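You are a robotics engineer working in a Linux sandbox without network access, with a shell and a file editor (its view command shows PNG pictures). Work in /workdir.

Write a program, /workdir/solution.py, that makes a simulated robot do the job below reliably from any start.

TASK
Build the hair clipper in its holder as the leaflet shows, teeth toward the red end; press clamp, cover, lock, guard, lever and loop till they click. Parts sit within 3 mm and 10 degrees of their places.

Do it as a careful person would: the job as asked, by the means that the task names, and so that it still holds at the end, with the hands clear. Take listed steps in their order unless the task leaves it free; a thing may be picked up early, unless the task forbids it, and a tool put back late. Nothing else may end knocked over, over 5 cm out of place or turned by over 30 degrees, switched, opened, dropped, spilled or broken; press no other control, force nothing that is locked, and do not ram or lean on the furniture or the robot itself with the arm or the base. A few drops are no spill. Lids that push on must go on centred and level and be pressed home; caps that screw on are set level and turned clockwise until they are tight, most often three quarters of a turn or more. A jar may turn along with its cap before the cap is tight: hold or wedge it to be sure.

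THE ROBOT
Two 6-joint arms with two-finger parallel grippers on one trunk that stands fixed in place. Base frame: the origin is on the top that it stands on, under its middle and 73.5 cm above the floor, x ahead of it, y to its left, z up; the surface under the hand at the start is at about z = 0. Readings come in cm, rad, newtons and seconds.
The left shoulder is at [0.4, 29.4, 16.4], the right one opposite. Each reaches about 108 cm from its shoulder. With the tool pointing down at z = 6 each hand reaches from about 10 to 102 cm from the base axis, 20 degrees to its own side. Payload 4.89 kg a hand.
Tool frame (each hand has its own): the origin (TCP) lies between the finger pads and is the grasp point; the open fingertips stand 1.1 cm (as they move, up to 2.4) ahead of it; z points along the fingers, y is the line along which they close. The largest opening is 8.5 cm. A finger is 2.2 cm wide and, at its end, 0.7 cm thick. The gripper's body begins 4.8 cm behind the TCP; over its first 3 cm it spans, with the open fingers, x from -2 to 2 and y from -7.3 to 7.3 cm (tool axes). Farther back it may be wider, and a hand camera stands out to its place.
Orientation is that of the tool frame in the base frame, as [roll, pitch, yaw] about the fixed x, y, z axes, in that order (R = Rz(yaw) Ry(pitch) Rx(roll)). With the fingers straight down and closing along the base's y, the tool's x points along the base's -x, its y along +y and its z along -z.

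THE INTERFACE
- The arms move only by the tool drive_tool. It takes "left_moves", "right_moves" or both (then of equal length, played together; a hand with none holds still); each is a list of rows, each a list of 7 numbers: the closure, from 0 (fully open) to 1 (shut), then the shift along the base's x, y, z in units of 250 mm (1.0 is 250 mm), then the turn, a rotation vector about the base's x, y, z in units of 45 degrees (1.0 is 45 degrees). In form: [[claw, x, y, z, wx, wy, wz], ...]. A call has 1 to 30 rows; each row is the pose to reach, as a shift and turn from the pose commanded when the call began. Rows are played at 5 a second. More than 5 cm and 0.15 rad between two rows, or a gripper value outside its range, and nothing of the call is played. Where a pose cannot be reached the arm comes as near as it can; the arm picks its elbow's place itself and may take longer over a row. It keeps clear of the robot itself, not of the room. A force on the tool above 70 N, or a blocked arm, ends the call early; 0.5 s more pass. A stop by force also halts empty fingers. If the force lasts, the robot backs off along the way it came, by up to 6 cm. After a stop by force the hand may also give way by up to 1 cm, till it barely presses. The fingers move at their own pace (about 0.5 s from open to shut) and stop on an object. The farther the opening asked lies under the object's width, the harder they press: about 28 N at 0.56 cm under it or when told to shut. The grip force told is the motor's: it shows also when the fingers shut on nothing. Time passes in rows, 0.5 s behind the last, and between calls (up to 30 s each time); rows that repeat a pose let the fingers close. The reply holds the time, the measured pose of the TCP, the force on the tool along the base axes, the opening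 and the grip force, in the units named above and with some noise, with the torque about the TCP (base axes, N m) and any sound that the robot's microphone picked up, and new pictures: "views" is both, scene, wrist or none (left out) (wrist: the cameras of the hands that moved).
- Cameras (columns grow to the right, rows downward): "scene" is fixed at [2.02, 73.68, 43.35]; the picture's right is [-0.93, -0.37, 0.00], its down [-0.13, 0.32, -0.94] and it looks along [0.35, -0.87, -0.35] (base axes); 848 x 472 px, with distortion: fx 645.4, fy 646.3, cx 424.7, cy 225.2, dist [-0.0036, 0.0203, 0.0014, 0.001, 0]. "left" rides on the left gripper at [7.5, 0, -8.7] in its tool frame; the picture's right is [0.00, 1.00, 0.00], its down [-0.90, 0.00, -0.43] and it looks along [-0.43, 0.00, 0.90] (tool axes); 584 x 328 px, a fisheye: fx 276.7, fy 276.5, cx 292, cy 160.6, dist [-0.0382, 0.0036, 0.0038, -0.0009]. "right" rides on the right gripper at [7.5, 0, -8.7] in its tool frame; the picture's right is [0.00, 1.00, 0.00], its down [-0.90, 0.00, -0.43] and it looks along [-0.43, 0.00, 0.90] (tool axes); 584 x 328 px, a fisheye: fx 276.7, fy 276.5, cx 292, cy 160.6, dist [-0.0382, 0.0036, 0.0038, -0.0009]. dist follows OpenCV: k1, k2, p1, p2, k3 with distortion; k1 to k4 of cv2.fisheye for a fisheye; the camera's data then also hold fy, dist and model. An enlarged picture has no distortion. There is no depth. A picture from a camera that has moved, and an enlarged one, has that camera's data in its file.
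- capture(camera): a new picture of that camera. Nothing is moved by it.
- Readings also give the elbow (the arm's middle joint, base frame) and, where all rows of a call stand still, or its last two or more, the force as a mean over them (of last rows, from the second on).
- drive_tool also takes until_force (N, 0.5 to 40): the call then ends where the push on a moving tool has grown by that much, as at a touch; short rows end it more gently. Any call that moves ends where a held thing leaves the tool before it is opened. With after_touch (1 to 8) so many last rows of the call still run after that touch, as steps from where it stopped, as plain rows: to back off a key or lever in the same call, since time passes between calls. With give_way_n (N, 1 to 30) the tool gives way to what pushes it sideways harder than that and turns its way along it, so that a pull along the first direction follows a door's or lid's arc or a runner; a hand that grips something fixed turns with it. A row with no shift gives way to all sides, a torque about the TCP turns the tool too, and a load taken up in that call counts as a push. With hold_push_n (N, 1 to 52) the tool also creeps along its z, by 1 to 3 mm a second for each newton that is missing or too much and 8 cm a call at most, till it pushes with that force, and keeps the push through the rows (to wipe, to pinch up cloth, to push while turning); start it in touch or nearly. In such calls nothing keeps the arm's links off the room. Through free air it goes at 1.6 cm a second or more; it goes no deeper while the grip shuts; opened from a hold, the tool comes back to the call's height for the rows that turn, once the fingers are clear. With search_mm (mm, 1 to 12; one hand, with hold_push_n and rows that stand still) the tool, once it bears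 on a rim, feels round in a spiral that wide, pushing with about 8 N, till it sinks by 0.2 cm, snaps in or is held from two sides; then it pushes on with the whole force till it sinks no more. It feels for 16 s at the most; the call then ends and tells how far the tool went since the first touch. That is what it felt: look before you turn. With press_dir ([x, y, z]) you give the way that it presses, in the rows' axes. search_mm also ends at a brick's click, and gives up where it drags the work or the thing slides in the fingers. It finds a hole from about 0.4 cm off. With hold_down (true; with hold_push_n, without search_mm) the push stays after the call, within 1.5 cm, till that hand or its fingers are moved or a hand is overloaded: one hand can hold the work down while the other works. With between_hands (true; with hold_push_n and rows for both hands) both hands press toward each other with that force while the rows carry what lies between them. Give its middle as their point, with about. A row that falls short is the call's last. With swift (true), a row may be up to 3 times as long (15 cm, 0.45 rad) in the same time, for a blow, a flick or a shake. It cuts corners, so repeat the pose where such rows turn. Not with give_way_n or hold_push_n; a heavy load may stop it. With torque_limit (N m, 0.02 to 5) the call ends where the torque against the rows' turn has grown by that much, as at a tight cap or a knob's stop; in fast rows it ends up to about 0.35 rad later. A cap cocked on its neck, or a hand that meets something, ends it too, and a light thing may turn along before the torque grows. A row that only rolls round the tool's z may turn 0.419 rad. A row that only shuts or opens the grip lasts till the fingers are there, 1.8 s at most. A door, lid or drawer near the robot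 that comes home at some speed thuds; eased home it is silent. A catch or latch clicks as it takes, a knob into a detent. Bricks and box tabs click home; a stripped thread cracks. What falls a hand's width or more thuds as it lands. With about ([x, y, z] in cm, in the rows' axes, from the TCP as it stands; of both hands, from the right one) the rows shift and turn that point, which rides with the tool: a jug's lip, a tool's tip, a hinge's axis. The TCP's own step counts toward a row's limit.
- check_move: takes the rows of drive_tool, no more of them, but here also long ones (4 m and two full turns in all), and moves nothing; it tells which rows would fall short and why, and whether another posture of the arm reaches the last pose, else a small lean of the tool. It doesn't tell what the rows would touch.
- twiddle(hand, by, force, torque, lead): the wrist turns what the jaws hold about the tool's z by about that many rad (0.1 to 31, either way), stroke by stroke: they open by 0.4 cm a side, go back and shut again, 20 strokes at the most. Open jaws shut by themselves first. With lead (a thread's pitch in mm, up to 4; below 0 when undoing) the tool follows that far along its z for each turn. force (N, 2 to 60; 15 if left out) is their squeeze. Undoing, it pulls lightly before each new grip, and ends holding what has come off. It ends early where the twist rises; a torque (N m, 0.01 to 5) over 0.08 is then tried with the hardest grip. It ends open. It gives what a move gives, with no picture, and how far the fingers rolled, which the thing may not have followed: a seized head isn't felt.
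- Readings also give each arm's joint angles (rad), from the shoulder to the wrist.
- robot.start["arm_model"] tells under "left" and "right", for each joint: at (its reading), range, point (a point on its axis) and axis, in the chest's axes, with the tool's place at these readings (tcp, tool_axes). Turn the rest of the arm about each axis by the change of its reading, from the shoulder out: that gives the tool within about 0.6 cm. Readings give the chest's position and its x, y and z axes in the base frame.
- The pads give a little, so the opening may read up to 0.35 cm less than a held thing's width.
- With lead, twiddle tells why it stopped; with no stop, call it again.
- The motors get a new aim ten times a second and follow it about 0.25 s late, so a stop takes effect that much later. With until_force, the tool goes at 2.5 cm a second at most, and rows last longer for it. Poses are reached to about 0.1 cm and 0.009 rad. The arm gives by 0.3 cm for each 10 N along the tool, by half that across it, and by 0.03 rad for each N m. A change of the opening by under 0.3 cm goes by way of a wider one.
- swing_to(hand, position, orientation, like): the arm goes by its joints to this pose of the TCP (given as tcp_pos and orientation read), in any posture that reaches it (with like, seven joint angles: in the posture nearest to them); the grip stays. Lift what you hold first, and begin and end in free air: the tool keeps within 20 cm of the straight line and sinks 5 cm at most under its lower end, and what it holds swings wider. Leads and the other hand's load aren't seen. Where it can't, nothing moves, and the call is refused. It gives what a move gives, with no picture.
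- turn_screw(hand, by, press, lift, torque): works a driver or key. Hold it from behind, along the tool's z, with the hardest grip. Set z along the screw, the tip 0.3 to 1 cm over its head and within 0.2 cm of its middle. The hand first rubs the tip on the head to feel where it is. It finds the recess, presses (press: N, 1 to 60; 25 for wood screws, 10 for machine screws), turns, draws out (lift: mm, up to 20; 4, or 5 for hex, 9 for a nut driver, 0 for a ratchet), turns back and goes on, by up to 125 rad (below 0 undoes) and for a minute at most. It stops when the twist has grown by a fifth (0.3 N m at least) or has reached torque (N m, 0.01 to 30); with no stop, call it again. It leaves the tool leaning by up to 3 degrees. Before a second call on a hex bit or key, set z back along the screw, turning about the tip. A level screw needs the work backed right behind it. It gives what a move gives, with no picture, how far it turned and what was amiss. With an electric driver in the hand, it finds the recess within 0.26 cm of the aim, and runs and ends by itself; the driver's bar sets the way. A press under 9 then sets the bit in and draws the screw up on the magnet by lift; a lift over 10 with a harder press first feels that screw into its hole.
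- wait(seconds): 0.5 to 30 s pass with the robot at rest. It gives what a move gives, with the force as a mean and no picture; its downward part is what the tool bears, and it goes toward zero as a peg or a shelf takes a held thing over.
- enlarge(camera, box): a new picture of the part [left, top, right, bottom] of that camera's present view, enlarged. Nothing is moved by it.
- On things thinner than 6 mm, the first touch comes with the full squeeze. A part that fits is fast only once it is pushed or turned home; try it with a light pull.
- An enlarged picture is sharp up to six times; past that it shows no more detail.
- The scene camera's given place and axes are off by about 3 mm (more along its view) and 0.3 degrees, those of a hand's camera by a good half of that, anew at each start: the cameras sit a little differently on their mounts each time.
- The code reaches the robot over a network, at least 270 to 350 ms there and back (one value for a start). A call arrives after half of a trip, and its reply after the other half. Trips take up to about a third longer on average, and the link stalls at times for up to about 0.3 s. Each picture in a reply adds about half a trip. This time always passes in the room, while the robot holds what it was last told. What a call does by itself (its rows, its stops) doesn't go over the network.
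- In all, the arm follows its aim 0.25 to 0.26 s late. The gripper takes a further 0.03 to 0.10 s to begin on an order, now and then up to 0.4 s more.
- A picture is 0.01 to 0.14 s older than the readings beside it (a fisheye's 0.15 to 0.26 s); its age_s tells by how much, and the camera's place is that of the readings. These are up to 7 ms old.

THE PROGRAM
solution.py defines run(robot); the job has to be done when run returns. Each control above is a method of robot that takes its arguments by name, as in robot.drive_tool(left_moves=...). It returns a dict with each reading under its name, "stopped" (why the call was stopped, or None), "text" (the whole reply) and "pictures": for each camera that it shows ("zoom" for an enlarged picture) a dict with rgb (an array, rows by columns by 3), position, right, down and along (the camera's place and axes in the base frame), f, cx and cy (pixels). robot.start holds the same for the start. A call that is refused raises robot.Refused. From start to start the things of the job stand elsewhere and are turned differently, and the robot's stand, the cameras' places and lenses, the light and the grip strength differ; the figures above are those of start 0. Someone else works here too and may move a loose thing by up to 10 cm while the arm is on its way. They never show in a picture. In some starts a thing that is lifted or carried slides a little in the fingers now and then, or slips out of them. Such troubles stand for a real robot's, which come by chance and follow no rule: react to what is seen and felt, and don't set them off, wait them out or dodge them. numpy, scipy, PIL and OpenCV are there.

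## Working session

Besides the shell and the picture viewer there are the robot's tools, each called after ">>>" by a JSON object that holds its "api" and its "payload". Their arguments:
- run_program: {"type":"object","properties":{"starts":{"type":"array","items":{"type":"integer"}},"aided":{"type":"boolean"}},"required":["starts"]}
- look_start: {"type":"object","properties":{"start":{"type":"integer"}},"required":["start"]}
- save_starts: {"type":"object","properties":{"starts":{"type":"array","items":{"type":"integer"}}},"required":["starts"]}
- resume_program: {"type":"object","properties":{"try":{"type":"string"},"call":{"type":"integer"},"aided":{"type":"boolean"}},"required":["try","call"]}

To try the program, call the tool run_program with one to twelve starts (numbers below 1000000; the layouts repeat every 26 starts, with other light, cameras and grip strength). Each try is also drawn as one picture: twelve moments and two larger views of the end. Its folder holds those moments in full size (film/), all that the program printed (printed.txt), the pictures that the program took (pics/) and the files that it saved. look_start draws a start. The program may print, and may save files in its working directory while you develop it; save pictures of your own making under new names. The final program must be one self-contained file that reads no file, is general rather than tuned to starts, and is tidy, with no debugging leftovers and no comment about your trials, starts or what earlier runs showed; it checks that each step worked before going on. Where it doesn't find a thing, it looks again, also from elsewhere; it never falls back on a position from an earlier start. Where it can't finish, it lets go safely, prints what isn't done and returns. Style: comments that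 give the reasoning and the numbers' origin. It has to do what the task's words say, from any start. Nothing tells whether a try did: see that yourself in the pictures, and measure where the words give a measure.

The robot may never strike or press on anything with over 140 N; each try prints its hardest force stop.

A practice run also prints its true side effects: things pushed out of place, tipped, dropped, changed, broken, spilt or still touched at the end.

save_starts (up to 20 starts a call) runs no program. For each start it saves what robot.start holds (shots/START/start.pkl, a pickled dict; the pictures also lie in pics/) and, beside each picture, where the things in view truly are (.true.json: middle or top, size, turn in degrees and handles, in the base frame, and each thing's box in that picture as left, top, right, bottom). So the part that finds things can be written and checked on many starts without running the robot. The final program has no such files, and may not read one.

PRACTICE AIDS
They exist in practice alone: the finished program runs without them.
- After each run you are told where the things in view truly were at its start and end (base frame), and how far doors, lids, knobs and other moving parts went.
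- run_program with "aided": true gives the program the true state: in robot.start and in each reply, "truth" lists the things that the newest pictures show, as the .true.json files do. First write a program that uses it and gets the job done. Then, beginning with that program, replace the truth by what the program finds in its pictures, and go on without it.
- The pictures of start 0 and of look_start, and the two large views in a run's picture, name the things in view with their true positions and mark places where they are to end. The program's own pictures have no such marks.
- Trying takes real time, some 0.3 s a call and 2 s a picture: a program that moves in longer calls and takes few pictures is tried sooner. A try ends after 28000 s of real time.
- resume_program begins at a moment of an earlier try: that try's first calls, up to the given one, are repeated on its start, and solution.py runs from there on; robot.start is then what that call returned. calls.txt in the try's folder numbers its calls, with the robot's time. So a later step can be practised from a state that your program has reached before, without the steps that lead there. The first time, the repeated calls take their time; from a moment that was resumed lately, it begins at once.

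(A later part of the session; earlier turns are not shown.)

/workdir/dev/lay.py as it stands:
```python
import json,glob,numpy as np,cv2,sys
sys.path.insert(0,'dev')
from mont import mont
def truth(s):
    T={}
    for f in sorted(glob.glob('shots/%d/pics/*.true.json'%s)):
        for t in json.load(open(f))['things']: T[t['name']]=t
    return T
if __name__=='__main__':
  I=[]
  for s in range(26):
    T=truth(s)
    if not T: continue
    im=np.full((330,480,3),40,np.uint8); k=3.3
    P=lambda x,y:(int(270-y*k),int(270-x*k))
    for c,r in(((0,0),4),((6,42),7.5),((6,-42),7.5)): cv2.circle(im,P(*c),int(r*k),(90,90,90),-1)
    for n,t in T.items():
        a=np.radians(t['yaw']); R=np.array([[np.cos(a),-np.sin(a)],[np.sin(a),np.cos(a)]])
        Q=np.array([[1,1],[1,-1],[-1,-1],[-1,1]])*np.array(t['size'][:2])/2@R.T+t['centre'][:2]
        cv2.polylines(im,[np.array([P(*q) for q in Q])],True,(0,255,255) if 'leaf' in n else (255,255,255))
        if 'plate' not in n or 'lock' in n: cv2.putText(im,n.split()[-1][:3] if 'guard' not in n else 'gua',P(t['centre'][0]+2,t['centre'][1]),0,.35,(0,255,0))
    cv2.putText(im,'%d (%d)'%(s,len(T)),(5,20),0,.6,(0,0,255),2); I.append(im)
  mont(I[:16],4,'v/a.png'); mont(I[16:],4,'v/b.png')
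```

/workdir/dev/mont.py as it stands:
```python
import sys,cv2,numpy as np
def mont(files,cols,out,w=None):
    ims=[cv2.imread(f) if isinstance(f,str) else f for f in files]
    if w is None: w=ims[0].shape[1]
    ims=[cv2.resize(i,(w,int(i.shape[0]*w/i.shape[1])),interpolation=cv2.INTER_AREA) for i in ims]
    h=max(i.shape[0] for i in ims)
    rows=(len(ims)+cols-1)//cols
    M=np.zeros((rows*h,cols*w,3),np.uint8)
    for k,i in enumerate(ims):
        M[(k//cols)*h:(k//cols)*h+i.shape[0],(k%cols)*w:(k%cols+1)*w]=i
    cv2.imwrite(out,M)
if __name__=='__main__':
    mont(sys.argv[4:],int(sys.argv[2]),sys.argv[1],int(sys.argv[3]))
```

```bash
cd /workdir && cat dev/hooks.py; ls dev; ls runs; cat dev/lib.py dev/fake.py
```

```text
import pickle, time, json, sys, os
np.set_printoptions(precision=3,suppress=True,linewidth=200)
NAMES={'shell':'open clipper shell','slider':'switch slider','board':'circuit board','motor':'clipper motor','battery':'battery pack','clamp':'motor clamp','cover':'clipper cover','block':'drive block','gold plate':'gold comb plate','steel plate':'steel comb plate','lock':'plate lock','guard':'grey guard comb','lever':'taper lever','loop':'hanging loop'}
D=dict(n=0,part='-',view=None,items=[],truth={},t=0,resume=None,calls=0)
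def save(name,v,**extra):
    d=dict(png=cv2.imencode('.png',v.rgb)[1],f=v.focal[0],fy=v.focal[1],cx=v.centre[0],cy=v.centre[1],camera=v.camera,**extra)
    if v.fisheye is not None: d.update(model='fisheye',dist=v.fisheye)
    pickle.dump(d,open(name+'.pkl','wb'))
def flush():
    v=D['view']
    if v is None: return
    im=v.rgb[...,::-1].copy(); items=list({id(m):(m,T,h,q) for m,T,h,q in sorted(D['items'],key=lambda i:i[3])}.values())
    for (m,T,h,q),col in zip(items,[(255,0,255),(0,255,0),(0,255,255),(255,255,0)]*9):
        _,uv,_=v.edges_of(m,T,h)
        for p in uv[v.inside(uv)]: cv2.circle(im,tuple(np.round(p*16).astype(int).tolist()),12,col,-1,cv2.LINE_AA,4)
    cv2.putText(im,v.tag+' '+' '.join('%.2f'%i[3] for i in items),(4,20),0,.6,(0,255,255),1); cv2.imwrite(v.tag+'.jpg',im)
    save(v.tag,v,items=[(getattr(m,'name',''),T,q) for m,T,h,q in items],**v.extra); D.update(view=None,items=[])
_view_of=Arm.view_of
def view_of(self,picture):
    flush(); v=_view_of(self,picture); D['n']+=1; f=sys._getframe(2)
    while f.f_code.co_name in('close_view','site_view','look_at','look'): f=f.f_back
    v.tag='%03d_%s_%s'%(D['n'],D['part'].replace(' ','-'),f.f_code.co_name); D['view']=v
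    v.extra=dict(hand=self.pose.copy(),width=self.width,truth=dict(D['truth']),arm=self.name); return v
Arm.view_of=view_of
_fit=fit
def fit(view,shape,start,spread,hiders=(),*a,**k):
    T,q=_fit(view,shape,start,spread,hiders,*a,**k)
    if view is D['view']: D['items'].append((shape,T,list(hiders),q))
    return T,q
class Proxy:
    def __init__(s,r): s.r=r; s.start=r.start; s.Refused=r.Refused; s.note(r.start)
    def note(s,rep):
        for t in rep.get('truth') or []: D['truth'][t['name']]=t
        D['t']=rep.get('time',D['t'])
    def __getattr__(s,name):
        def call(**k):
            rep=getattr(s.r,name)(**k); s.note(rep); D['calls']+=1
            extra=[l for l in rep['text'].split('\n') if l and not l.startswith(('left_','right_','chest','time','picture','head pan')) and 'joints allow' not in l]
            if name not in('enlarge','capture') and extra and not(name=='check_move' and 'fall short' not in rep['text']):
                a='left' if 'left_moves' in k or k.get('hand')=='left' else 'right'
                print('      [%.0f %d]'%(D['t'],D['calls']),' '.join(extra).replace('; the commanded pose is now the measured one','').replace("the force on the tool changed by as much as was asked; the commanded pose now lies on the row's line, as far along as the tool got",'TOUCH')[:330],rep.get(a+'_wrist_force'),rep.get(a+'_width'))
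            return rep
        return call
_init=Job.__init__
def init(self,robot):
    if D['resume']:
        st=pickle.load(open(D['resume'],'rb')); px=Proxy(robot); now=px.start; px.start=st['start']; _init(self,px)
        for a,(aim,op,mount) in zip(self.arms,st['arms']): a.read(now); a.aim,a.opening,a.mount=aim,op,mount
        self.arm=self.arms[st['arm']]; self.room.leaflets,self.room.right,self.room.front=st['leaflets']; self.holder_at=st['H']; self.shell_in_holder=st['S']
        self.built=self.parts[:st['built']]; self.lying={p:st['lying'][p.name] for p in self.parts if p.name in st['lying']}; D['calls']=st['calls']
        self.rest={p:st['rest'][p.name] for p in self.parts if p.name in st.get('rest',{})}; self.survey=lambda:None
    else: _init(self,Proxy(robot))
    for p in self.parts: p.shape.name=p.name
    self.holder.name='holder'
Job.__init__=init
_build_in=Job.build_in
def build_in(self,part):
    D['part']=part.name; print('==',part.name,'t %.0f call %d'%(D['t'],D['calls']),'cpu %.0f'%time.process_time())
    pickle.dump(dict(start=self.robot.start,arms=[(a.aim,a.opening,a.mount) for a in self.arms],arm=self.arms.index(self.arm),leaflets=(self.room.leaflets,self.room.right,self.room.front),H=self.holder_at,S=self.shell_in_holder,
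        built=len(self.built),lying={p.name:T for p,T in self.lying.items()},calls=D['calls'],more={},rest={p.name:T for p,T in self.rest.items()}),open('state_%s.pkl'%part.name.replace(' ','-'),'wb'))
    try: return _build_in(self,part)
    finally:
        flush(); t=D['truth'].get(NAMES[part.name])
        if t: print('  truth in seat',(apply(inv(self.seat_of(part)),t['centre'])-part.shape.middle).round(2),'yaw %.0f'%wrap(t['yaw']-yaw_of(self.seat_of(part))),'tilt',t['tilt'],t['foot_top_z'])
Job.build_in=build_in
def wrapm(cls,name,show):
    f=getattr(cls,name)
    def g(self,*a,**k):
        r=f(self,*a,**k); show(self,r,*a); return r
    setattr(cls,name,g)
wrapm(Job,'calibrate',lambda s,r:print('  mount',s.arm.name,untwist(s.arm.mount)*[1,1,1,1e3,1e3,1e3],'holder',s.holder_at[:3,3],yaw_of(s.holder_at)))
wrapm(Job,'grasp',lambda s,r,p,h:print('  grasp',h.key,'w',s.arm.width,r and untwist(inv(h.hand(s.arm.pose@h.held@inv(h.turn)))@s.arm.pose),r and len(h.imprint.points)))
_inf=Job.in_fingers
def in_fingers(s,v):
    h=s.hold.held; s.hold.imprint.name='imprint'; r=_inf(s,v); c=pose(*apply(h,s.hold.part.shape.middle))
    print('  in fingers',r,untwist(inv(c)@s.hold.held@inv(h)@c).round(2),'q0 %.2f max %.2f'%(D['items'][0][3],max(i[3] for i in D['items'])),'w',s.arm.width); return r
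Job.in_fingers=in_fingers
def show_seated(s,r,p):
    it=[i for i in D['items'] if i[0] is p.shape][-6:]
    print('  seated',r,np.round([i[3] for i in it],2),'shell',untwist(s.shell_in_holder)[[0,1,5]])
wrapm(Job,'seated',show_seated)
wrapm(Job,'lower',lambda s,r,p,g:print('  lower',r,'off',(inv(s.holder_at)[:3,:3]@(s.arm.pose-g)[:3,3]).round(2),'F',s.arm.force,'w',s.arm.width))
wrapm(Job,'recognise',lambda s,r,p:print('  recognise',r,'q',np.round(sorted([i[3] for i in D['items']])[::-1][:3],2),err(s,p)))
wrapm(Job,'search',lambda s,r,p:print('  search',err(s,p)))
wrapm(Job,'move_aside',lambda s,r:print('  moved aside',s.arm.pose[:3,3].round(1),'lean %.0f'%np.degrees(np.arccos(s.arm.pose[2,2]))))
wrapm(Job,'survey',lambda s,r:print('  survey',[(T[:2,3].round(1).tolist(),round(yaw_of(T))) for T in s.room.leaflets],[(t['centre'][:2],t['yaw']) for n,t in D['truth'].items() if 'leaflet' in n],'right',s.room.right,'missing',[p.name for p in s.parts if p not in s.lying]))
def err(s,p):
    t=D['truth'].get(NAMES[p.name])
    if not t: return ''
    if p not in s.lying: return 'truth %s yaw %s tilt %s'%(t['centre'],t['yaw'],t['tilt'])
    return 'at %s err %s %.0f tilt %s est %.0f'%(t['centre'],(apply(s.lying[p],p.shape.middle)-t['centre'])[:2].round(1),wrap(yaw_of(s.lying[p])-t['yaw'],360/p.fold),t['tilt'],np.degrees(np.arccos(min(1,s.lying[p][2,2]))))
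_run=Job.run
def jrun(self):
    import io,contextlib,traceback
    log=open('log.txt','w',buffering=1)
    with contextlib.redirect_stdout(log):
        try: _run(self)
        except Exception: traceback.print_exc(file=log)
        flush()
    print(len(self.built),open('log.txt').read()[-120:] if len(self.built)<14 else 'all')
Job.run=jrun

_go=Arm.go
def go(self,*g,**k):
    try: return _go(self,*g,**k)
    except Stopped as e:
        print('  STOPPED at',self.pose[:3,3].round(1),'goals',[x[:3,3].round(1).tolist() for x in g],str(e)[-50:]); raise
Arm.go=go
aid.py
base0.py
col1.py
cover.par
eng.py
eng_old.py
exp1.py
exp2.py
exp3.py
exp4.py
exp5.py
exp6.py
fake.py
fit2.py
fit3.py
fit_cover.py
fit_guard.py
fit_holder.py
fit_parts.py
fit_shell.py
guard.par
holder.par
holder2.par
hooks.py
job1.py
lay.py
lg
lib.py
mont.py
odd.py
parts.par
plot.py
q.txt
rest_shape.txt
save.py
shell.par
shell2.par
sightings.pkl
src_019
t1.py
t10.py
t11.py
t12.py
t13.py
t14.py
t15.py
t16.py
t17.py
t18.py
t19.py
t2.py
t20.py
t21.py
t22.py
t23.py
t24.py
t25.py
t26.py
t27.py
t28.py
t29.py
t3.py
t30.py
t31.py
t32.py
t33.py
t34.py
t35.py
t36.py
t37.py
t38.py
t4.py
t40.py
t41.py
t42.py
t43.py
t5.py
t6.py
t7.py
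t8.py
t9.py
tab.py
002_start1
004_start0
005_start0
006_start0
007_start0
008_start0
009_start0
010_start0
011_start0
012_start0
013_start0
014_start0
015_start0
016_start27
016_start28
016_start30
016_start31
016_start33
016_start36
016_start39
016_start40
016_start44
016_start49
016_start50
016_start51
017_start1
017_start2
017_start3
017_start4
018_start1
019_start10
019_start11
019_start12
019_start13
019_start14
019_start15
019_start16
019_start5
019_start6
019_start7
019_start8
019_start9
020_start0
021_start5
022_start5
023_start17
023_start18
023_start19
023_start20
024_start17
025_start17
025_start18
025_start22
025_start23
025_start24
025_start25
025_start5
025_start6
026_start18
import glob,pickle,json,sys,time,os
sys.path.insert(0,'/workdir/dev')
from mont import mont
for _f in sorted(glob.glob('/workdir/src/*.py')): exec(compile(open(_f).read(),_f,'exec'))
np.set_printoptions(precision=3,suppress=True,linewidth=200)
def draw(v,items,scale=1,hiders=(),col=(255,0,255),im=None):
    if im is None: im=cv2.resize(v.rgb[...,::-1],None,fx=scale,fy=scale,interpolation=cv2.INTER_CUBIC)
    for m,T in items:
        _,uv,_=v.edges_of(m,T,hiders)
        for p in uv[v.inside(uv)]: cv2.circle(im,tuple(np.round(((p+.5)*scale-.5)*16).astype(int).tolist()),14,col,-1,cv2.LINE_AA,4)
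    return im
def label(im,t,y=20):
    cv2.putText(im,t,(4,y),0,.6,(0,0,0),4); cv2.putText(im,t,(4,y),0,.6,(0,255,255),1); return im
def loadv(f):
    d=pickle.load(open(f,'rb')); d['rgb']=cv2.imdecode(d['png'],1); v=View(d,d['camera'],[(hand_shape(d['width']),d['hand'])] if 'hand' in d else []); v.d=d; v.name=f; return v
from lib import *
from lay import truth
class Fake:
    def __init__(s,n=0): s.start=pickle.load(open('/workdir/shots/%d/start.pkl'%n,'rb'))
NAMES={'shell':'open clipper shell','slider':'switch slider','board':'circuit board','motor':'clipper motor','battery':'battery pack','clamp':'motor clamp','cover':'clipper cover','block':'drive block','gold plate':'gold comb plate','steel plate':'steel comb plate','lock':'plate lock','guard':'grey guard comb','lever':'taper lever','loop':'hanging loop'}
def tp(t,part): return pose(*t['centre'][:2],t['foot_top_z'][0],t['yaw'])@pose(-part.shape.middle[0],-part.shape.middle[1])
```

```bash
cd /workdir && cp -r src dev/src_025 && grep -h "out of reach\|fell short\|short" runs/025_start*/log.txt | cut -c1-420 | head -20; cat dev/lg; sed -n 1,40p dev/t17.py; cat dev/t36.py; cat dev/t40.py
```

```text
      [674 317] left hand out of reach, approached as far as the arm can: row 7 (row 7: the arm would meet the robot's body; short by 1.2 cm and 0.07 rad) [-0.2, -0.6, 0.4] 4.2
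      [699 323] right hand out of reach, approached as far as the arm can: row 3 (row 3: the arm would meet the robot's body; short by 0.5 cm and 0.0 rad) [-0.1, -1.3, 0.5] 3.18
      [715 327] right hand out of reach, approached as far as the arm can: row 4 (row 4: the arm would meet the robot's body; short by 0.4 cm and 0.0 rad) [0.6, 0.6, 0.0] 3.21
      [717 330] right hand out of reach, approached as far as the arm can: row 1 (row 1: the arm would meet the robot's body; short by 0.9 cm and 0.0 rad) [-0.2, 0.9, -0.4] 3.21
      [734 334] left hand out of reach, approached as far as the arm can: row 4 (row 4: the arm would meet the robot's body; short by 0.5 cm and 0.035 rad) [0.8, -0.1, -0.7] 3.2
      [736 337] left hand out of reach, approached as far as the arm can: row 1 (row 1: the arm would meet the robot's body; short by 0.9 cm and 0.0 rad) [0.7, 0.4, -0.3] 3.2
      [751 343] left hand out of reach, approached as far as the arm can: row 1 (row 1: the arm would meet the robot's body; short by 0.9 cm and 0.0 rad) [0.0, -0.3, -0.1] 3.21
      [752 344] left hand out of reach, approached as far as the arm can: row 1 (row 1: the arm would meet the robot's body; short by 0.7 cm and 0.0 rad) [-0.5, -0.2, -0.2] 3.21
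      [753 345] left hand out of reach, approached as far as the arm can: row 1 (row 1: the arm would meet the robot's body; short by 0.7 cm and 0.0 rad) [0.2, -0.7, 0.3] 3.21
      [754 346] left hand out of reach, approached as far as the arm can: row 1 (row 1: the arm would meet the robot's body; short by 0.7 cm and 0.0 rad) [-0.9, 0.0, -0.9] 3.21
      [755 347] left hand out of reach, approached as far as the arm can: row 1 (row 1: the arm would meet the robot's body; short by 0.7 cm and 0.0 rad) [-0.1, 0.4, -0.2] 3.21
      [756 348] left hand out of reach, approached as far as the arm can: row 1 (row 1: the arm would meet the robot's body; short by 0.7 cm and 0.0 rad) [0.2, 0.2, -1.2] 3.21
      [757 349] left hand out of reach, approached as far as the arm can: row 1 (row 1: the arm would meet the robot's body; short by 0.7 cm and 0.0 rad) [-0.3, 0.5, 0.7] 3.21
      [758 350] left hand out of reach, approached as far as the arm can: row 1 (row 1: the arm would meet the robot's body; short by 0.7 cm and 0.0 rad) [-0.1, -0.8, -0.6] 3.21
      [759 351] left hand out of reach, approached as far as the arm can: row 1 (row 1: the arm would meet the robot's body; short by 0.8 cm and 0.0 rad) [0.8, 0.4, 0.3] 3.21
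      [768 357] left hand out of reach, approached as far as the arm can: row 2 (row 2: the arm would meet the robot's body; short by 1.3 cm and 0.0 rad) stopped in row 3 (left hand): the held thing left the tool [0.0, 0.2, 0.4] 1.22
      [770 358] left hand out of reach, approached as far as the arm can: row 1 (row 1: the arm would meet the robot's body; short by 1.0 cm and 0.0 rad) [2.2, 0.5, -0.6] 8.5
      [774 361] left hand out of reach, approached as far as the arm can: row 5 (row 5: the arm would meet the robot's body; short by 0.6 cm and 0.07 rad) stops so far: 1, the hardest at 70 N [0.1, -0.2, -1.0] 6.0
      [779 362] left hand out of reach, approached as far as the arm can: row 17 (row 17: the arm would meet the robot's body; short by 0.4 cm and 0.087 rad) stops so far: 1, the hardest at 70 N [0.4, -0.1, -0.2] 6.0
      [780 363] left hand out of reach, approached as far as the arm can: row 1 (row 1: the arm would meet the robot's body; short by 0.6 cm and 0.122 rad) stops so far: 1, the hardest at 70 N [-0.1, 0.9, 0.3] 6.0
#!/bin/bash
# lg run [from-part] : short log
sed -n "/^== ${2:-}/,\$p" runs/$1/log.txt | sed 's/the \(left\|right\) tool went since the first touch/went/; s/it sank and bears again, or is held from two sides/SANK/; s/stopped in row [0-9]* (\(left\|right\) hand)://; s/  */ /g' | cut -c1-${3:-220}
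from fake import *
def job(run,part):
    st=pickle.load(open('runs/%s/state_%s.pkl'%(run,part),'rb'))
    class R: start=st['start']
    j=Job(R); j.room.leaflets,j.room.right,j.room.front=st['leaflets']; j.holder_at=st['H']; j.built=j.parts[:st['built']]; j.arm=j.arms[st['arm']]
    j.lying={p:st['lying'][p.name] for p in j.parts if p.name in st['lying']}; return j,j.parts[st['built']]
if __name__=='__main__':
  for run,name in(('019_start11','guard'),('019_start8','loop'),('019_start5','steel-plate'),('019_start12','lock')):
    j,p=job(run,name); T=j.lying[p]; v=loadv(sorted(glob.glob('runs/%s/0*_sight.pkl'%run))[7]); r=v.d['truth'].get('ribbed rest')
    print(run,T[:3,3].round(1),round(yaw_of(T)),'bases',[a.base for a in j.arms],'leaf',[(L[:2,3].round(),round(yaw_of(L))) for L in j.room.leaflets],'rest',r and(r['centre'],r['yaw']))
    out=[]
    for h in holds_of(p,j.arms):
        s=[j.room.clearance(h.arm,h.hand(T)@pose(z=z),h.width+1.2) for z in(0,5,10)]; out.append((round(min(s),1),h.key,np.round(s,1).tolist()))
    for o in sorted(out,key=lambda o:-o[0])[:3]+[o for o in out if not o[1][1] and not o[1][3]]: print('   ',o[1:])
from fake import *
import multiprocessing as mp
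P={p.name.replace(' ','-'):p for p in leaflet_steps()}
def one(f):
    p=P[f.split('/')[-1].split('_')[1]]; v=loadv(f); t=v.d['truth'].get(NAMES[p.name])
    if t is None or t['tilt']>2 or t['foot_top_z'][0]>2: return None
    if not v.inside(v.project(apply(tp(t,p),p.shape.hull))).all(): return None
    T,q=recognised(v,p,np.array(t['centre'])+[.3,-.3,0]); e=(apply(T,p.shape.middle)-t['centre'])[:2]; a=wrap(yaw_of(T)-t['yaw'],360/p.fold)
    return f,p.name,q,np.abs(e).max(),a
if __name__=='__main__':
    R=[r for r in mp.Pool(2).map(one,sorted(glob.glob('runs/%s/[0-9]*_%s_recognise.pkl'%tuple(sys.argv[1:3])))) if r]; print(len(R))
    for r in R:
        if r[2]<.5 or r[3]>.2 or abs(r[4])>4: print(r[0],np.round(r[2:],2))
from t17 import *
j,p=job('025_start18','loop'); T=j.lying[p]; print(T[:3,3],yaw_of(T),[a.base for a in j.arms],[(L[:2,3].round(),round(yaw_of(L))) for L in j.room.leaflets],'front',j.room.front)
boxes=j.boxes_around(p); seat=j.seat_of(p)
rows=[]
for h in holds_of(p,j.arms):
    if abs(h.key[3])>60: continue
    hand=h.hand(T); s=np.min([j.room.clearance(h.arm,hand@pose(z=z),h.width+1.2) for z in(0,5,10)],axis=0)
    rows.append((h.cost+h.trouble_at(T,j.room,boxes,seat),h.key,s.round(1),hand[:3,3].round(1),round(h.arm.wrist(hand))))
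for r in sorted(rows,key=lambda r:r[0])[:14]: print(r)
print()
for r in rows:
    if r[1][3]==0: print(r)
```

```bash
cd /workdir && dev/lg 025_start18 loop 260 | head -80; dev/lg 025_start23 battery 260 | head -60
```

```text
== loop t 657 call 313 cpu 101
 recognise True q [0.68 0.68 0.68] at [17.4, 42.0, 0.5] err [-0. -0.] -0 tilt 0 est 0
 [674 317] left hand out of reach, approached as far as the arm can: row 7 (row 7: the arm would meet the robot's body; short by 1.2 cm and 0.07 rad) [-0.2, -0.6, 0.4] 4.2
 STOPPED at [19.4 43.2 5.8] goals [[18.8, 42.8, 4.8]] the left hand did not get where it should: None
 recognise True q [0.73 0.72 0.54] at [17.4, 42.0, 0.5] err [-0.1 0.1] 0 tilt 0 est 0
 [699 323] right hand out of reach, approached as far as the arm can: row 3 (row 3: the arm would meet the robot's body; short by 0.5 cm and 0.0 rad) [-0.1, -1.3, 0.5] 3.18
 STOPPED at [18.8 39.4 6.2] goals [[18.4, 40.2, 4.9]] the right hand did not get where it should: None
 recognise True q [0.75 0.75 0.75] at [17.4, 42.0, 0.5] err [ 0. -0.] -0 tilt 0 est 0
 [715 327] right hand out of reach, approached as far as the arm can: row 4 (row 4: the arm would meet the robot's body; short by 0.4 cm and 0.0 rad) [0.6, 0.6, 0.0] 3.21
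 [717 330] right hand out of reach, approached as far as the arm can: row 1 (row 1: the arm would meet the robot's body; short by 0.9 cm and 0.0 rad) [-0.2, 0.9, -0.4] 3.21
 STOPPED at [18.8 39.4 4.5] goals [[18.4, 40.2, 3.7]] the right hand did not get where it should: None
 recognise True q [0.75 0.75 0.75] at [17.4, 42.0, 0.5] err [0. 0.] -0 tilt 0 est 0
 [734 334] left hand out of reach, approached as far as the arm can: row 4 (row 4: the arm would meet the robot's body; short by 0.5 cm and 0.035 rad) [0.8, -0.1, -0.7] 3.2
 [736 337] left hand out of reach, approached as far as the arm can: row 1 (row 1: the arm would meet the robot's body; short by 0.9 cm and 0.0 rad) [0.7, 0.4, -0.3] 3.2
 STOPPED at [18.9 39.2 4.6] goals [[18.4, 40.2, 3.7]] the left hand did not get where it should: None
 recognise True q [0.72 0.72 0.72] at [17.4, 42.0, 0.5] err [ 0. -0.] -0 tilt 0 est 0
 [751 343] left hand out of reach, approached as far as the arm can: row 1 (row 1: the arm would meet the robot's body; short by 0.9 cm and 0.0 rad) [0.0, -0.3, -0.1] 3.21
 [752 344] left hand out of reach, approached as far as the arm can: row 1 (row 1: the arm would meet the robot's body; short by 0.7 cm and 0.0 rad) [-0.5, -0.2, -0.2] 3.21
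 [753 345] left hand out of reach, approached as far as the arm can: row 1 (row 1: the arm would meet the robot's body; short by 0.7 cm and 0.0 rad) [0.2, -0.7, 0.3] 3.21
 [754 346] left hand out of reach, approached as far as the arm can: row 1 (row 1: the arm would meet the robot's body; short by 0.7 cm and 0.0 rad) [-0.9, 0.0, -0.9] 3.21
 [755 347] left hand out of reach, approached as far as the arm can: row 1 (row 1: the arm would meet the robot's body; short by 0.7 cm and 0.0 rad) [-0.1, 0.4, -0.2] 3.21
 [756 348] left hand out of reach, approached as far as the arm can: row 1 (row 1: the arm would meet the robot's body; short by 0.7 cm and 0.0 rad) [0.2, 0.2, -1.2] 3.21
 [757 349] left hand out of reach, approached as far as the arm can: row 1 (row 1: the arm would meet the robot's body; short by 0.7 cm and 0.0 rad) [-0.3, 0.5, 0.7] 3.21
 [758 350] left hand out of reach, approached as far as the arm can: row 1 (row 1: the arm would meet the robot's body; short by 0.7 cm and 0.0 rad) [-0.1, -0.8, -0.6] 3.21
 [759 351] left hand out of reach, approached as far as the arm can: row 1 (row 1: the arm would meet the robot's body; short by 0.8 cm and 0.0 rad) [0.8, 0.4, 0.3] 3.21
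 [762 352] TOUCH [0.2, -0.3, 0.1] 3.21
 grasp ('left', False, 180, 60) w 1.74 [-0.094 0.031 0.079 -0.002 0.007 0.002] 26
 [768 357] left hand out of reach, approached as far as the arm can: row 2 (row 2: the arm would meet the robot's body; short by 1.3 cm and 0.0 rad) the held thing left the tool [0.0, 0.2, 0.4] 1.22
 STOPPED at [18.4 39.9 3. ] goals [[16.8, 42.9, 10.7], [18.2, 27.9, 10.7], [18.2, 27.9, 4.2]] a part slipped out of the left hand
 [770 358] left hand out of reach, approached as far as the arm can: row 1 (row 1: the arm would meet the robot's body; short by 1.0 cm and 0.0 rad) [2.2, 0.5, -0.6] 8.5
 [771 359] stops so far: 1, the hardest at 70 N the force on the tool passed its limit at 70 N (the readings are from after the stop) [0.2, -0.7, 0.6] 8.5
 STOPPED at [18.5 39.8 1.5] goals [[18.4, 39.9, 47.2], [14.2, 44.1, 47.5], [14.2, 44.1, 34.0]] stop); the commanded pose is now the measured one
 search at [16.5, 43.8, 0.5] err [ 0. -0.1] -0 tilt 0 est 0
 [774 361] left hand out of reach, approached as far as the arm can: row 5 (row 5: the arm would meet the robot's body; short by 0.6 cm and 0.07 rad) stops so far: 1, the hardest at 70 N [0.1, -0.2, -1.0] 6.0
 [779 362] left hand out of reach, approached as far as the arm can: row 17 (row 17: the arm would meet the robot's body; short by 0.4 cm and 0.087 rad) stops so far: 1, the hardest at 70 N [0.4, -0.1, -0.2] 6.0
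 [780 363] left hand out of reach, approached as far as the arm can: row 1 (row 1: the arm would meet the robot's body; short by 0.6 cm and 0.122 rad) stops so far: 1, the hardest at 70 N [-0.1, 0.9, 0.3] 6.0
 STOPPED at [16.3 47. 2.6] goals [[26.2, 25.8, 10.7], [30.0, 24.0, 11.0], [22.3, 45.6, 11.2], [22.3, 45.6, 11.1]] the left hand did not get where it should: None
 [781 364] left hand out of reach, approached as far as the arm can: row 1 (row 1: the arm would meet the robot's body; short by 1.0 cm and 0.0 rad) stops so far: 1, the hardest at 70 N [0.0, -0.1, 0.4] 6.0
 STOPPED at [16.3 47. 2.6] goals [[16.3, 47.0, 11.7], [26.5, 46.9, 10.7], [26.5, 46.9, 7.0]] the left hand did not get where it should: None
 [788 365] stops so far: 1, the hardest at 70 N [0.1, -0.7, -0.9] 6.0
 [792 366] stops so far: 1, the hardest at 70 N [-0.2, 0.5, 0.8] 6.0
 recognise True q [0.72 0.72 0.72] at [16.1, 45.6, 0.5] err [-0. -0.1] 0 tilt 0 est 0
 [801 368] stops so far: 1, the hardest at 70 N [0.5, -0.2, 0.1] 4.21
 [803 371] stops so far: 1, the hardest at 70 N [-0.3, -1.0, 0.4] 4.21
 [804 372] stops so far: 1, the hardest at 70 N [0.2, -0.5, 0.4] 4.21
 [806 373] stops so far: 1, the hardest at 70 N [-0.1, -0.6, 0.6] 4.21
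 [807 374] stops so far: 1, the hardest at 70 N [-0.3, -0.2, 0.4] 3.02
 grasp ('left', True, 0, -30) w 3.02 [-0. -0.006 0.136 -0.005 0.004 0.001] 164
 [816 376] stops so far: 1, the hardest at 70 N [-0.1, -0.3, -0.2] 3.02
 [823 377] stops so far: 1, the hardest at 70 N [-0.3, 0.1, 0.0] 3.02
 [827 378] left hand out of reach, approached as far as the arm can: row 17 (row 17: the arm would meet the robot's body; short by 1.1 cm and 0.0 rad) stops so far: 1, the hardest at 70 N [0.0, -0.2, -0.2] 3.02
 STOPPED at [21.6 31.3 6.4] goals [[23.8, 51.6, 17.7], [40.0, 24.0, 17.7], [26.7, 35.3, 17.7], [20.9, 30.7, 4.6]] the left hand did not get where it should: None
 [828 379] left hand out of reach, approached as far as the arm can: row 1 (row 1: the arm would meet the robot's body; short by 2.0 cm and 0.0 rad) stops so far: 1, the hardest at 70 N [-0.2, 0.7, -0.2] 3.02
 STOPPED at [21.6 31.3 6.4] goals [[20.8, 30.7, 4.6]] the left hand did not get where it should: None
 [829 380] left hand out of reach, approached as far as the arm can: row 1 (row 1: the arm would meet the robot's body; short by 2.0 cm and 0.0 rad) stops so far: 1, the hardest at 70 N [0.1, 0.5, -0.4] 3.02
 STOPPED at [21.6 31.3 6.4] goals [[20.8, 30.7, 4.6]] the left hand did not get where it should: None
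 [830 381] left hand out of reach, approached as far as the arm can: row 1 (row 1: the arm would meet the robot's body; short by 2.1 cm and 0.0 rad) stops so far: 1, the hardest at 70 N [0.7, -0.1, 0.1] 3.02
 STOPPED at [21.6 31.3 6.4] goals [[20.8, 30.7, 4.6]] the left hand did not get where it should: None
 [832 382] left hand out of reach, approached as far as the arm can: row 1 (row 1: the arm would meet the robot's body; short by 2.1 cm and 0.0 rad) stops so far: 1, the hardest at 70 N [0.6, -0.2, -0.1] 3.02
 STOPPED at [21.6 31.3 6.4] goals [[20.8, 30.7, 4.6]] the left hand did not get where it should: None
 [833 383] left hand out of reach, approached as far as the arm can: row 1 (row 1: the arm would meet the robot's body; short by 2.0 cm and 0.0 rad) stops so far: 1, the hardest at 70 N [-0.8, 0.2, -0.6] 3.02
 STOPPED at [21.6 31.3 6.4] goals [[20.8, 30.7, 4.6]] the left hand did not get where it should: None
 [834 384] left hand out of reach, approached as far as the arm can: row 1 (row 1: the arm would meet the robot's body; short by 2.0 cm and 0.0 rad) stops so far: 1, the hardest at 70 N [-0.6, 1.0, 0.0] 3.02
 STOPPED at [21.6 31.3 6.4] goals [[20.8, 30.7, 4.6]] the left hand did not get where it should: None
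 [835 385] left hand out of reach, approached as far as the arm can: row 1 (row 1: the arm would meet the robot's body; short by 2.0 cm and 0.0 rad) stops so far: 1, the hardest at 70 N [-0.8, 0.2, -0.6] 3.02
 STOPPED at [21.6 31.3 6.4] goals [[20.8, 30.7, 4.6]] the left hand did not get where it should: None
 [836 386] left hand out of reach, approached as far as the arm can: row 1 (row 1: the arm would meet the robot's body; short by 2.1 cm and 0.0 rad) stops so far: 1, the hardest at 70 N [0.3, 0.0, 0.2] 3.02
 STOPPED at [21.6 31.3 6.4] goals [[20.8, 30.7, 4.6]] the left hand did not get where it should: None
 [837 387] left hand out of reach, approached as far as the arm can: row 1 (row 1: the arm would meet the robot's body; short by 2.1 cm and 0.0 rad) stops so far: 1, the hardest at 70 N [0.4, 0.4, 0.2] 3.02
 STOPPED at [21.6 31.3 6.4] goals [[20.8, 30.7, 4.6]] the left hand did not get where it should: None
 [838 388] left hand out of reach, approached as far as the arm can: row 1 (row 1: the arm would meet the robot's body; short by 2.1 cm and 0.0 rad) stops so far: 1, the hardest at 70 N [-0.5, -0.1, 0.7] 3.02
 STOPPED at [21.6 31.3 6.4] goals [[20.8, 30.7, 4.6]] the left hand did not get where it should: None
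 [839 389] left hand out of reach, approached as far as the arm can: row 1 (row 1: the arm would meet the robot's body; short by 2.0 cm and 0.0 rad) stops so far: 1, the hardest at 70 N [-0.1, 0.3, 0.6] 3.02
 STOPPED at [21.6 31.3 6.4] goals [[20.8, 30.7, 4.6]] the left hand did not get where it should: None
 [840 390] left hand out of reach, approached as far as the arm can: row 1 (row 1: the arm would meet the robot's body; short by 2.0 cm and 0.0 rad) stops so far: 1, the hardest at 70 N [0.4, 0.3, -0.2] 3.02
 STOPPED at [21.6 31.3 6.4] goals [[20.8, 30.7, 4.6]] the left hand did not get where it should: None
 [842 391] left hand out of reach, approached as far as the arm can: row 1 (row 1: the arm would meet the robot's body; short by 2.1 cm and 0.0 rad) stops so far: 1, the hardest at 70 N [-0.1, -0.3, 0.3] 3.02
 STOPPED at [21.6 31.3 6.4] goals [[20.8, 30.7, 4.6]] the left hand did not get where it should: None
 [843 392] left hand out of reach, approached as far as the arm can: row 1 (row 1: the arm would meet the robot's body; short by 2.1 cm and 0.0 rad) stops so far: 1, the hardest at 70 N [0.3, -0.4, 0.2] 3.02
 STOPPED at [21.6 31.3 6.4] goals [[20.8, 30.7, 4.6]] the left hand did not get where it should: None
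== battery t 340 call 155 cpu 76
 recognise True q [0.78 0.78 0.73] at [58.2, 23.3, 1.0] err [0. 0.] -0 tilt 0 est 0
 grasp ('left', False, 180, 0) w 2.63 [ 0.043 -0.026 0.05 0.002 -0. -0.002] 121
 [358 165] the held thing left the tool [-0.7, 0.4, -0.2] 1.75
 STOPPED at [56.5 22.7 12.1] goals [[58.0, 23.5, 12.0], [40.0, 12.0, 12.0], [35.1, 0.1, 12.0], [35.1, 0.1, 9.3]] a part slipped out of the left hand
 search at [56.5, 21.1, 1.3] err [-0.2 0.2] -179 tilt 90 est 90
 recognise True q [0.75 0.75 0.74] at [56.5, 21.1, 1.3] err [-0. 0.1] 0 tilt 90 est 90
 grasp ('left', True, 0, 60) w 4.79 [-0.098 -0.001 0.028 -0.002 -0.003 -0.002] 95
 [406 184] the left forearm leant on something, up to 9 N TOUCH [0.5, -0.3, 0.3] 4.79
 moved aside [42.7 17.7 2. ] lean 60
 recognise True q [0.79 0.79 0.74] at [43.9, 18.1, 1.0] err [0. 0.] -0 tilt 0 est 0
 grasp ('left', False, 0, 0) w 2.58 [-0.012 -0.034 0. -0.001 -0.002 -0.005] 99
 [440 200] the held thing left the tool [0.4, -0.4, 0.2] 1.85
 STOPPED at [38.2 6.5 12. ] goals [[43.8, 18.4, 12.0], [35.0, 0.1, 12.0], [35.0, 0.1, 9.2]] a part slipped out of the left hand
 search at [38.1, 9.9, 1.3] err [0.1 0. ] -180 tilt 90 est 90
 recognise True q [0.68 0.68 0.55] at [38.1, 9.9, 1.3] err [-0. 0.] 0 tilt 90 est 90
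 [524 225] TOUCH [0.6, 0.6, 0.6] 6.03
 grasp ('right', True, 0, 135) w 4.79 [-0.02 -0.004 0.024 -0.005 -0. -0.004] 84
 [533 230] the right forearm leant on something, up to 33 N hardest press of base, trunk or arm so far: 31 N [-0.1, 0.2, 0.2] 4.79
 [536 231] the right forearm leant on something, up to 81 N hardest press of base, trunk or arm so far: 78 N stops so far: 1 the arm was blocked (forearm on something outside) [-0.5, 0.0, -0.3] 4.79
 [537 232] the right forearm leant on something, up to 47 N hardest press of base, trunk or arm so far: 78 N stops so far: 1 [-0.9, 0.6, 0.0] 5.96
 moved aside [42.4 15.7 4.3] lean 61
 [543 233] the right forearm leant on something, up to 47 N hardest press of base, trunk or arm so far: 78 N stops so far: 1 [0.4, 0.2, 0.5] 5.56
 recognise False q [0.3 0.3 0.3] truth [47.7, 15.8, 1.0] yaw 80.0 tilt 180
 [549 235] hardest press of base, trunk or arm so far: 78 N stops so far: 1 [0.3, 0.0, -0.9] 8.49
 search at [47.7, 15.8, 1.0] err [-0. -0.1] 0 tilt 180 est 180
 [557 237] right hand out of reach, approached as far as the arm can: row 29 (row 29: the arm would meet the robot's body; short by 0.8 cm and 0.087 rad) hardest press of base, trunk or arm so far: 78 N stops so far: 1 [0.4, 0.1, 0.3] 7.85
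 [558 238] hardest press of base, trunk or arm so far: 78 N stops so far: 1 [0.7, 0.0, 0.1] 7.85
 STOPPED at [37.7 18. 7.8] goals [[38.0, 15.0, 34.0], [37.9, 17.4, 10.7], [37.9, 17.4, 6.9]] the right hand did not get where it should: None
 [565 239] hardest press of base, trunk or arm so far: 78 N stops so far: 1 [0.3, 0.2, -0.4] 7.85
 [567 240] hardest press of base, trunk or arm so far: 78 N stops so far: 1 [-1.0, -0.3, 0.0] 7.85
 recognise True q [0.65 0.63 0.62] at [47.7, 15.8, 1.0] err [ 0.2 -0.1] -0 tilt 180 est 180
 [573 242] hardest press of base, trunk or arm so far: 78 N stops so far: 1 [0.0, -0.2, 0.0] 6.04
 grasp ('right', True, 0, 150) w 6.04 False False
 [580 245] hardest press of base, trunk or arm so far: 78 N stops so far: 1 [0.8, -0.3, -0.5] 6.04
 [585 246] hardest press of base, trunk or arm so far: 78 N stops so far: 1 [0.7, 0.3, -0.2] 7.83
 recognise True q [0.47 0.43 0.41] at [43.8, 11.4, 1.0] err [9.3 4. ] 6 tilt 180 est 90
 truth in seat [-11.03 8.78 -3.33] yaw 170 tilt 180 [0.0, 1.9]
Stopped: no hand can get at it. Not built in: battery, clamp, cover, block, gold plate, steel plate, lock, guard, lever, loop
 [592 248] hardest press of base, trunk or arm so far: 78 N stops so far: 1 [1.3, -0.3, -0.5] 7.83
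```

```bash
cd /workdir && grep -c "out of reach" runs/02[35]_start*/log.txt runs/019_start*/log.txt; head -c 1500 runs/026_start18/log.txt; echo; cat dev/exp6.py; cat dev/t43.py; sed -n 1,30p dev/odd.py
```

```text
runs/023_start17/log.txt:0
runs/023_start18/log.txt:0
runs/023_start19/log.txt:0
runs/023_start20/log.txt:0
runs/025_start17/log.txt:0
runs/025_start18/log.txt:43
runs/025_start22/log.txt:0
runs/025_start23/log.txt:1
runs/025_start24/log.txt:0
runs/025_start25/log.txt:4
runs/025_start5/log.txt:2
runs/025_start6/log.txt:0
runs/019_start10/log.txt:0
runs/019_start11/log.txt:0
runs/019_start12/log.txt:0
runs/019_start13/log.txt:0
runs/019_start14/log.txt:0
runs/019_start15/log.txt:0
runs/019_start16/log.txt:0
runs/019_start5/log.txt:0
runs/019_start6/log.txt:1
runs/019_start7/log.txt:0
runs/019_start8/log.txt:2
runs/019_start9/log.txt:0

def xrun(self):
    for a in self.arms: a.aim=a.pose.copy()
    for a in self.arms: a.go(pose(z=max(0,34-a.pose[2,3]))@a.pose)
    self.arm=self.arms[1]; self.use(self.arms[0])
    out=[]; P={p.name:p for p in self.parts}
    for arm in self.arms:
        self.use(arm); self.travel(pose(28,26,34,0))
        for name in('loop',):
          for d in(10.5,12):
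            for bearing in(-70,-5):
              for rel in(0,22,45,68):
                part=P[name]; c=self.arms[0].base+d*np.array([np.cos(np.radians(bearing)),np.sin(np.radians(bearing))])
                T=pose(*c,0,bearing+rel)@part.stances()[0]
                for h in holds_of(part,[arm]):
                    if not -30<=h.key[3]<=60: continue
                    hand=h.hand(T); arm.opening=h.width+SPARE_OPENING
                    s=np.array([self.room.clearance(arm,hand@pose(z=z),arm.opening) for z in(0,5,10)])
                    if s[:,0].min()<-1: continue
                    look=hand@pose(z=10); a=arm.line(arm.aim,look); a=a[::-1][::max(1,len(a)//5)][::-1]
                    rows=arm.rows(a+[hand@pose(z=z) for z in(7,4,2,0)])
                    try: t=self.robot.r.check_move(**{arm.name+'_moves':rows})['text']
                    except self.robot.Refused as e: t='REFUSED '+str(e)
                    out.append((name,d,bearing,rel,h.key,hand,arm.opening,s,len(rows),t))
        pickle.dump(out,open('oracle.pkl','wb'))
_run=xrun
from t17 import *
def tab_shape(x0,x1,y0,y1,pin):
    s=Shape(0.1)
    s.box(x0,x1,y0,y1,0.82,1.21,0.1,creases=False)
    s.mark([(x0+.1,y0+.1,1.21),(x1-.1,y0+.1,1.21),(x1-.1,y1-.1,1.21),(x0+.1,y1-.1,1.21)])
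    s.spacing=.06; s.rod(*pin,0.195,1.21,1.94,0.18,creases=False,edges="top side")
    return s.finish()
TAB={'lever':tab_shape(3.78,5.12,-3.68,-2.0,(4.45,-3.05)),'loop':tab_shape(-8.63,-6.9,-.67,.67,(-8,0))}
ims=[]
for name in('lever','loop'):
  for f in sorted(glob.glob('runs/0[12][359]_start*/*_%s_insert.pkl'%name)):
    run=f.split('/')[1]
    if run<'019' or not os.path.exists('runs/%s/state_%s.pkl'%(run,name)): continue
    j,p=job(run,name); st=pickle.load(open('runs/%s/state_%s.pkl'%(run,name),'rb')); j.shell_in_holder=st['S'] if run>'023' else SHELL_IN_HOLDER
    v=loadv(f); it={n:(T,q) for n,T,q in v.d['items']}; held=it.get('imprint',it.get(name))
    hid=[(p.shape,held[0])] if held else []
    H,S=j.site(v,hid); hid+=[(q.shape,j.seat_of(q)) for q in j.built[1:]]
    v.hiders+=hid
    fits=placings(v,TAB[name],H@SHELL_IN_HOLDER,.5,(0,),5)
    fits=[fit(v,TAB[name],H@SHELL_IN_HOLDER@pose(x,y),[.1,.1,0,0,0,0]) for x in(-.2,0,.2) for y in(-.2,0,.2)]
    T,q=max(fits,key=lambda f:f[1]); pin=p.seat[:3,3]
    a,b=apply(inv(H)@S,pin)-apply(SHELL_IN_HOLDER,pin),apply(inv(H)@T,pin)-apply(SHELL_IN_HOLDER,pin)
    others=[f[1] for f in fits if apart(TAB[name],f[0],T)>.06]
    print(f[5:-11].ljust(26),'site',a[:2].round(2),'tab',b[:2].round(2),'diff',(b-a)[:2].round(2),'q %.2f next %.2f'%(q,max(others+[0])))
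    im=draw(v,[(TAB[name],T)],2); c=(v.project(apply(T,pin))*2).astype(int); im=cv2.copyMakeBorder(im,200,200,200,200,0)[c[1]+90:c[1]+310,c[0]+90:c[0]+310]
    ims.append(label(im,f[5:-11].replace('start','').replace('_'+name,'')))
while len(ims)%9: ims.append(ims[0]*0)
cv2.imwrite('v/a.png',np.vstack([np.hstack(ims[i:i+9]) for i in range(0,len(ims),9)]))
import sys,re,glob
def short(l):
    l=re.sub(r'the (left|right) tool went since the first touch','went',l).replace('it sank and bears again, or is held from two sides','SANK')
    l=re.sub(r'stopped in row \d+ \((left|right) hand\):','',l); l=re.sub(r' +',' ',l).replace('[ ','[').replace(' ]',']'); l=re.sub(r'(?<!\d)0\.','.',l)
    return l.replace(' tilt 0','').replace('recognise','rec').replace('in fingers','inf').replace('the held thing left the tool','LEFT').strip()
if __name__=='__main__':
  lim=int(sys.argv[2]) if len(sys.argv)>2 else 14
  for d in sorted(glob.glob('runs/'+sys.argv[1]),key=lambda d:int(d.split('start')[1])):
    t=open(d+'/log.txt').read(); print('#####',d[5:],re.findall(r'right (-\S+) missing (.*)',t))
    for b in t.split('\n== ')[1:]:
        L=b.split('\n'); m=re.search(r'seated True \[(.*?)\] shell',b)
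        bad=b.count('recognise')!=1 or 'False' in re.sub(r"grasp \(.*?\)",'',b) or 'None' in b or 'STOP' in b or 'topped:' in b or 'pop' in b or not m or 'Trace' in b
        tr=re.search(r'truth in seat \[(.*?)\] yaw (\S+) tilt (\S+)',b)
        if tr and not bad: bad=max(abs(float(x)) for x in tr.group(1).split())>.25 or float(tr.group(3))>4 or (abs(float(tr.group(2)))>6 and L[0].split()[0] not in('slider','clamp','lock'))
        if bad:
            out=[short(l) for l in L[1:] if l.strip() and not re.search(r'\] (heard: snap )?stopped in row.*TOUCH',l)]
            out=[re.sub(r'(grasp .* w \S+) \[.*','\\1',l) for l in out]
            print(' ==',L[0].split(' cpu')[0]); print('\n'.join('    '+l[:170] for l in (out if len(out)<=lim else out[:lim-3]+['...']+out[-3:])))
```

```bash
cd /workdir && grep -B3 -A6 "out of reach" runs/025_start25/log.txt | cut -c1-250; grep -B2 -A3 "out of reach" runs/025_start5/log.txt | cut -c1-250
```

```text
  truth in seat [0.02 0.06 0.06] yaw 0 tilt 0 [6.1, 7.1]
== guard t 769 call 349 cpu 103
  recognise True q [0.77 0.77 0.77] at [16.5, -37.1, 0.9] err [0.1 0.1] -0 tilt 0 est 0
      [785 355] right hand out of reach, approached as far as the arm can: row 1 (row 1: the arm would meet the robot's body; short by 0.3 cm and 0.0 rad) [-0.8, 0.2, 0.0] 6.52
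  grasp ('right', False, 180, -30) w 5.3 [-0.004 -0.016  0.152  0.001 -0.001  0.002] 196
      [810 369] right hand out of reach, approached as far as the arm can: row 8 (row 8: the arm would meet the robot's body; short by 0.0 cm and 0.052 rad) [0.4, -0.1, 0.2] 5.3
      [811 370] right hand out of reach, approached as far as the arm can: row 1 (row 1: the arm would meet the robot's body; short by 0.9 cm and 0.0 rad) [-1.0, 0.3, -0.2] 5.3
  STOPPED at [ 21.3 -25.   13. ] goals [[21.5, -35.0, 11.3], [20.0, -24.0, 11.2], [20.6, -26.0, 11.2], [17.2, -24.1, 4.3]] the right hand did not get where it should: None
      [821 372] stopped in row 15 (right hand): TOUCH [-0.1, -0.2, 1.2] 5.3
  moved aside [ 19.8 -20.9   2.3] lean 30
  recognise True q [0.66 0.66 0.66] at [20.0, -21.1, 0.9] err [0. 0.] 0 tilt 0 est 0
      [839 378] right hand would fall short: row 1 (row 1: the arm would meet the robot's body; short by 0.4 cm and 0.0 rad; no clear posture reaches the last pose from here; it does with the tool turned by [0.209, -0.175, 0.0] rad about the base axe
  grasp ('right', False, 0, 0) w 6.52 False False
  recognise True q [0.72 0.72 0.63] at [20.0, -21.1, 0.9] err [-0.  0.] 0 tilt 0 est 0
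      [859 386] right hand out of reach, approached as far as the arm can: row 5 (row 5: the arm would meet the robot's body; short by 0.4 cm and 0.0 rad) [0.1, 0.5, -0.2] 6.52
  grasp ('right', False, 180, 0) w 5.35 [ 0.023 -0.007  0.264 -0.006 -0.007  0.005] 285
  STOPPED at [30.1 -7.6 11.2] goals [[20.4, -21.3, 11.1], [30.0, -7.3, 11.0], [30.0, -7.3, 10.0]] the right hand did not get where it should: None
  in fingers True [-0. -0.  0.  0.  0. -0.] q0 0.80 max 0.81 w 5.35
      [880 397] heard: snap [0.1, -0.4, 2.6] 5.35
  lower True off [ 0.   -0.02 -0.13] F [ 0.1 -0.4  2.6] w 5.35
  seated True [] shell [-1.297  0.026 -0.004]
  STOPPED at [ 41.6 -16.7  11. ] goals [[42.2, -12.1, 11.0], [41.1, -21.0, 11.0], [41.1, -21.0, 4.2]] a part slipped out of the left hand
  search at [42.1, -11.9, 1.6] err [0.4 0.6] -0 tilt 0 est 180
      [604 284] left hand out of reach, approached as far as the arm can: row 29 (row 29: the arm would meet the robot's body; short by 0.6 cm and 0.087 rad) [-0.6, 0.4, -0.7] 7.18
  recognise True q [1.   0.99 0.99] at [42.1, -11.9, 1.6] err [1.  0.7] -0 tilt 0 est 180
  grasp ('left', True, 0, -120) w 5.42 False False
  recognise True q [0.99 0.99 0.99] at [42.1, -11.9, 1.6] err [1.1 0.2] 180 tilt 0 est 180
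--
  recognise False q [0.24 0.24 0.24] truth [35.0, -18.0, 2.3] yaw -128.0 tilt 90
  search at [35.0, -18.0, 2.3] err [-34.5  12.7] -52 tilt 90 est 180
      [965 408] left hand out of reach, approached as far as the arm can: row 16 (row 16: the arm would meet the other arm; short by 0.7 cm and 0.017 rad) [-0.3, -0.4, 0.4] 7.21
  recognise True q [0.51 0.51 0.51] at [35.0, -18.0, 2.3] err [-34.9  15.5] -47 tilt 90 est 180
  truth in seat [16.55  4.89 -3.59] yaw -38 tilt 90 [0.0, 4.6]
Stopped: no hand can get at it. Not built in: steel plate, lock, guard, lever, loop
```

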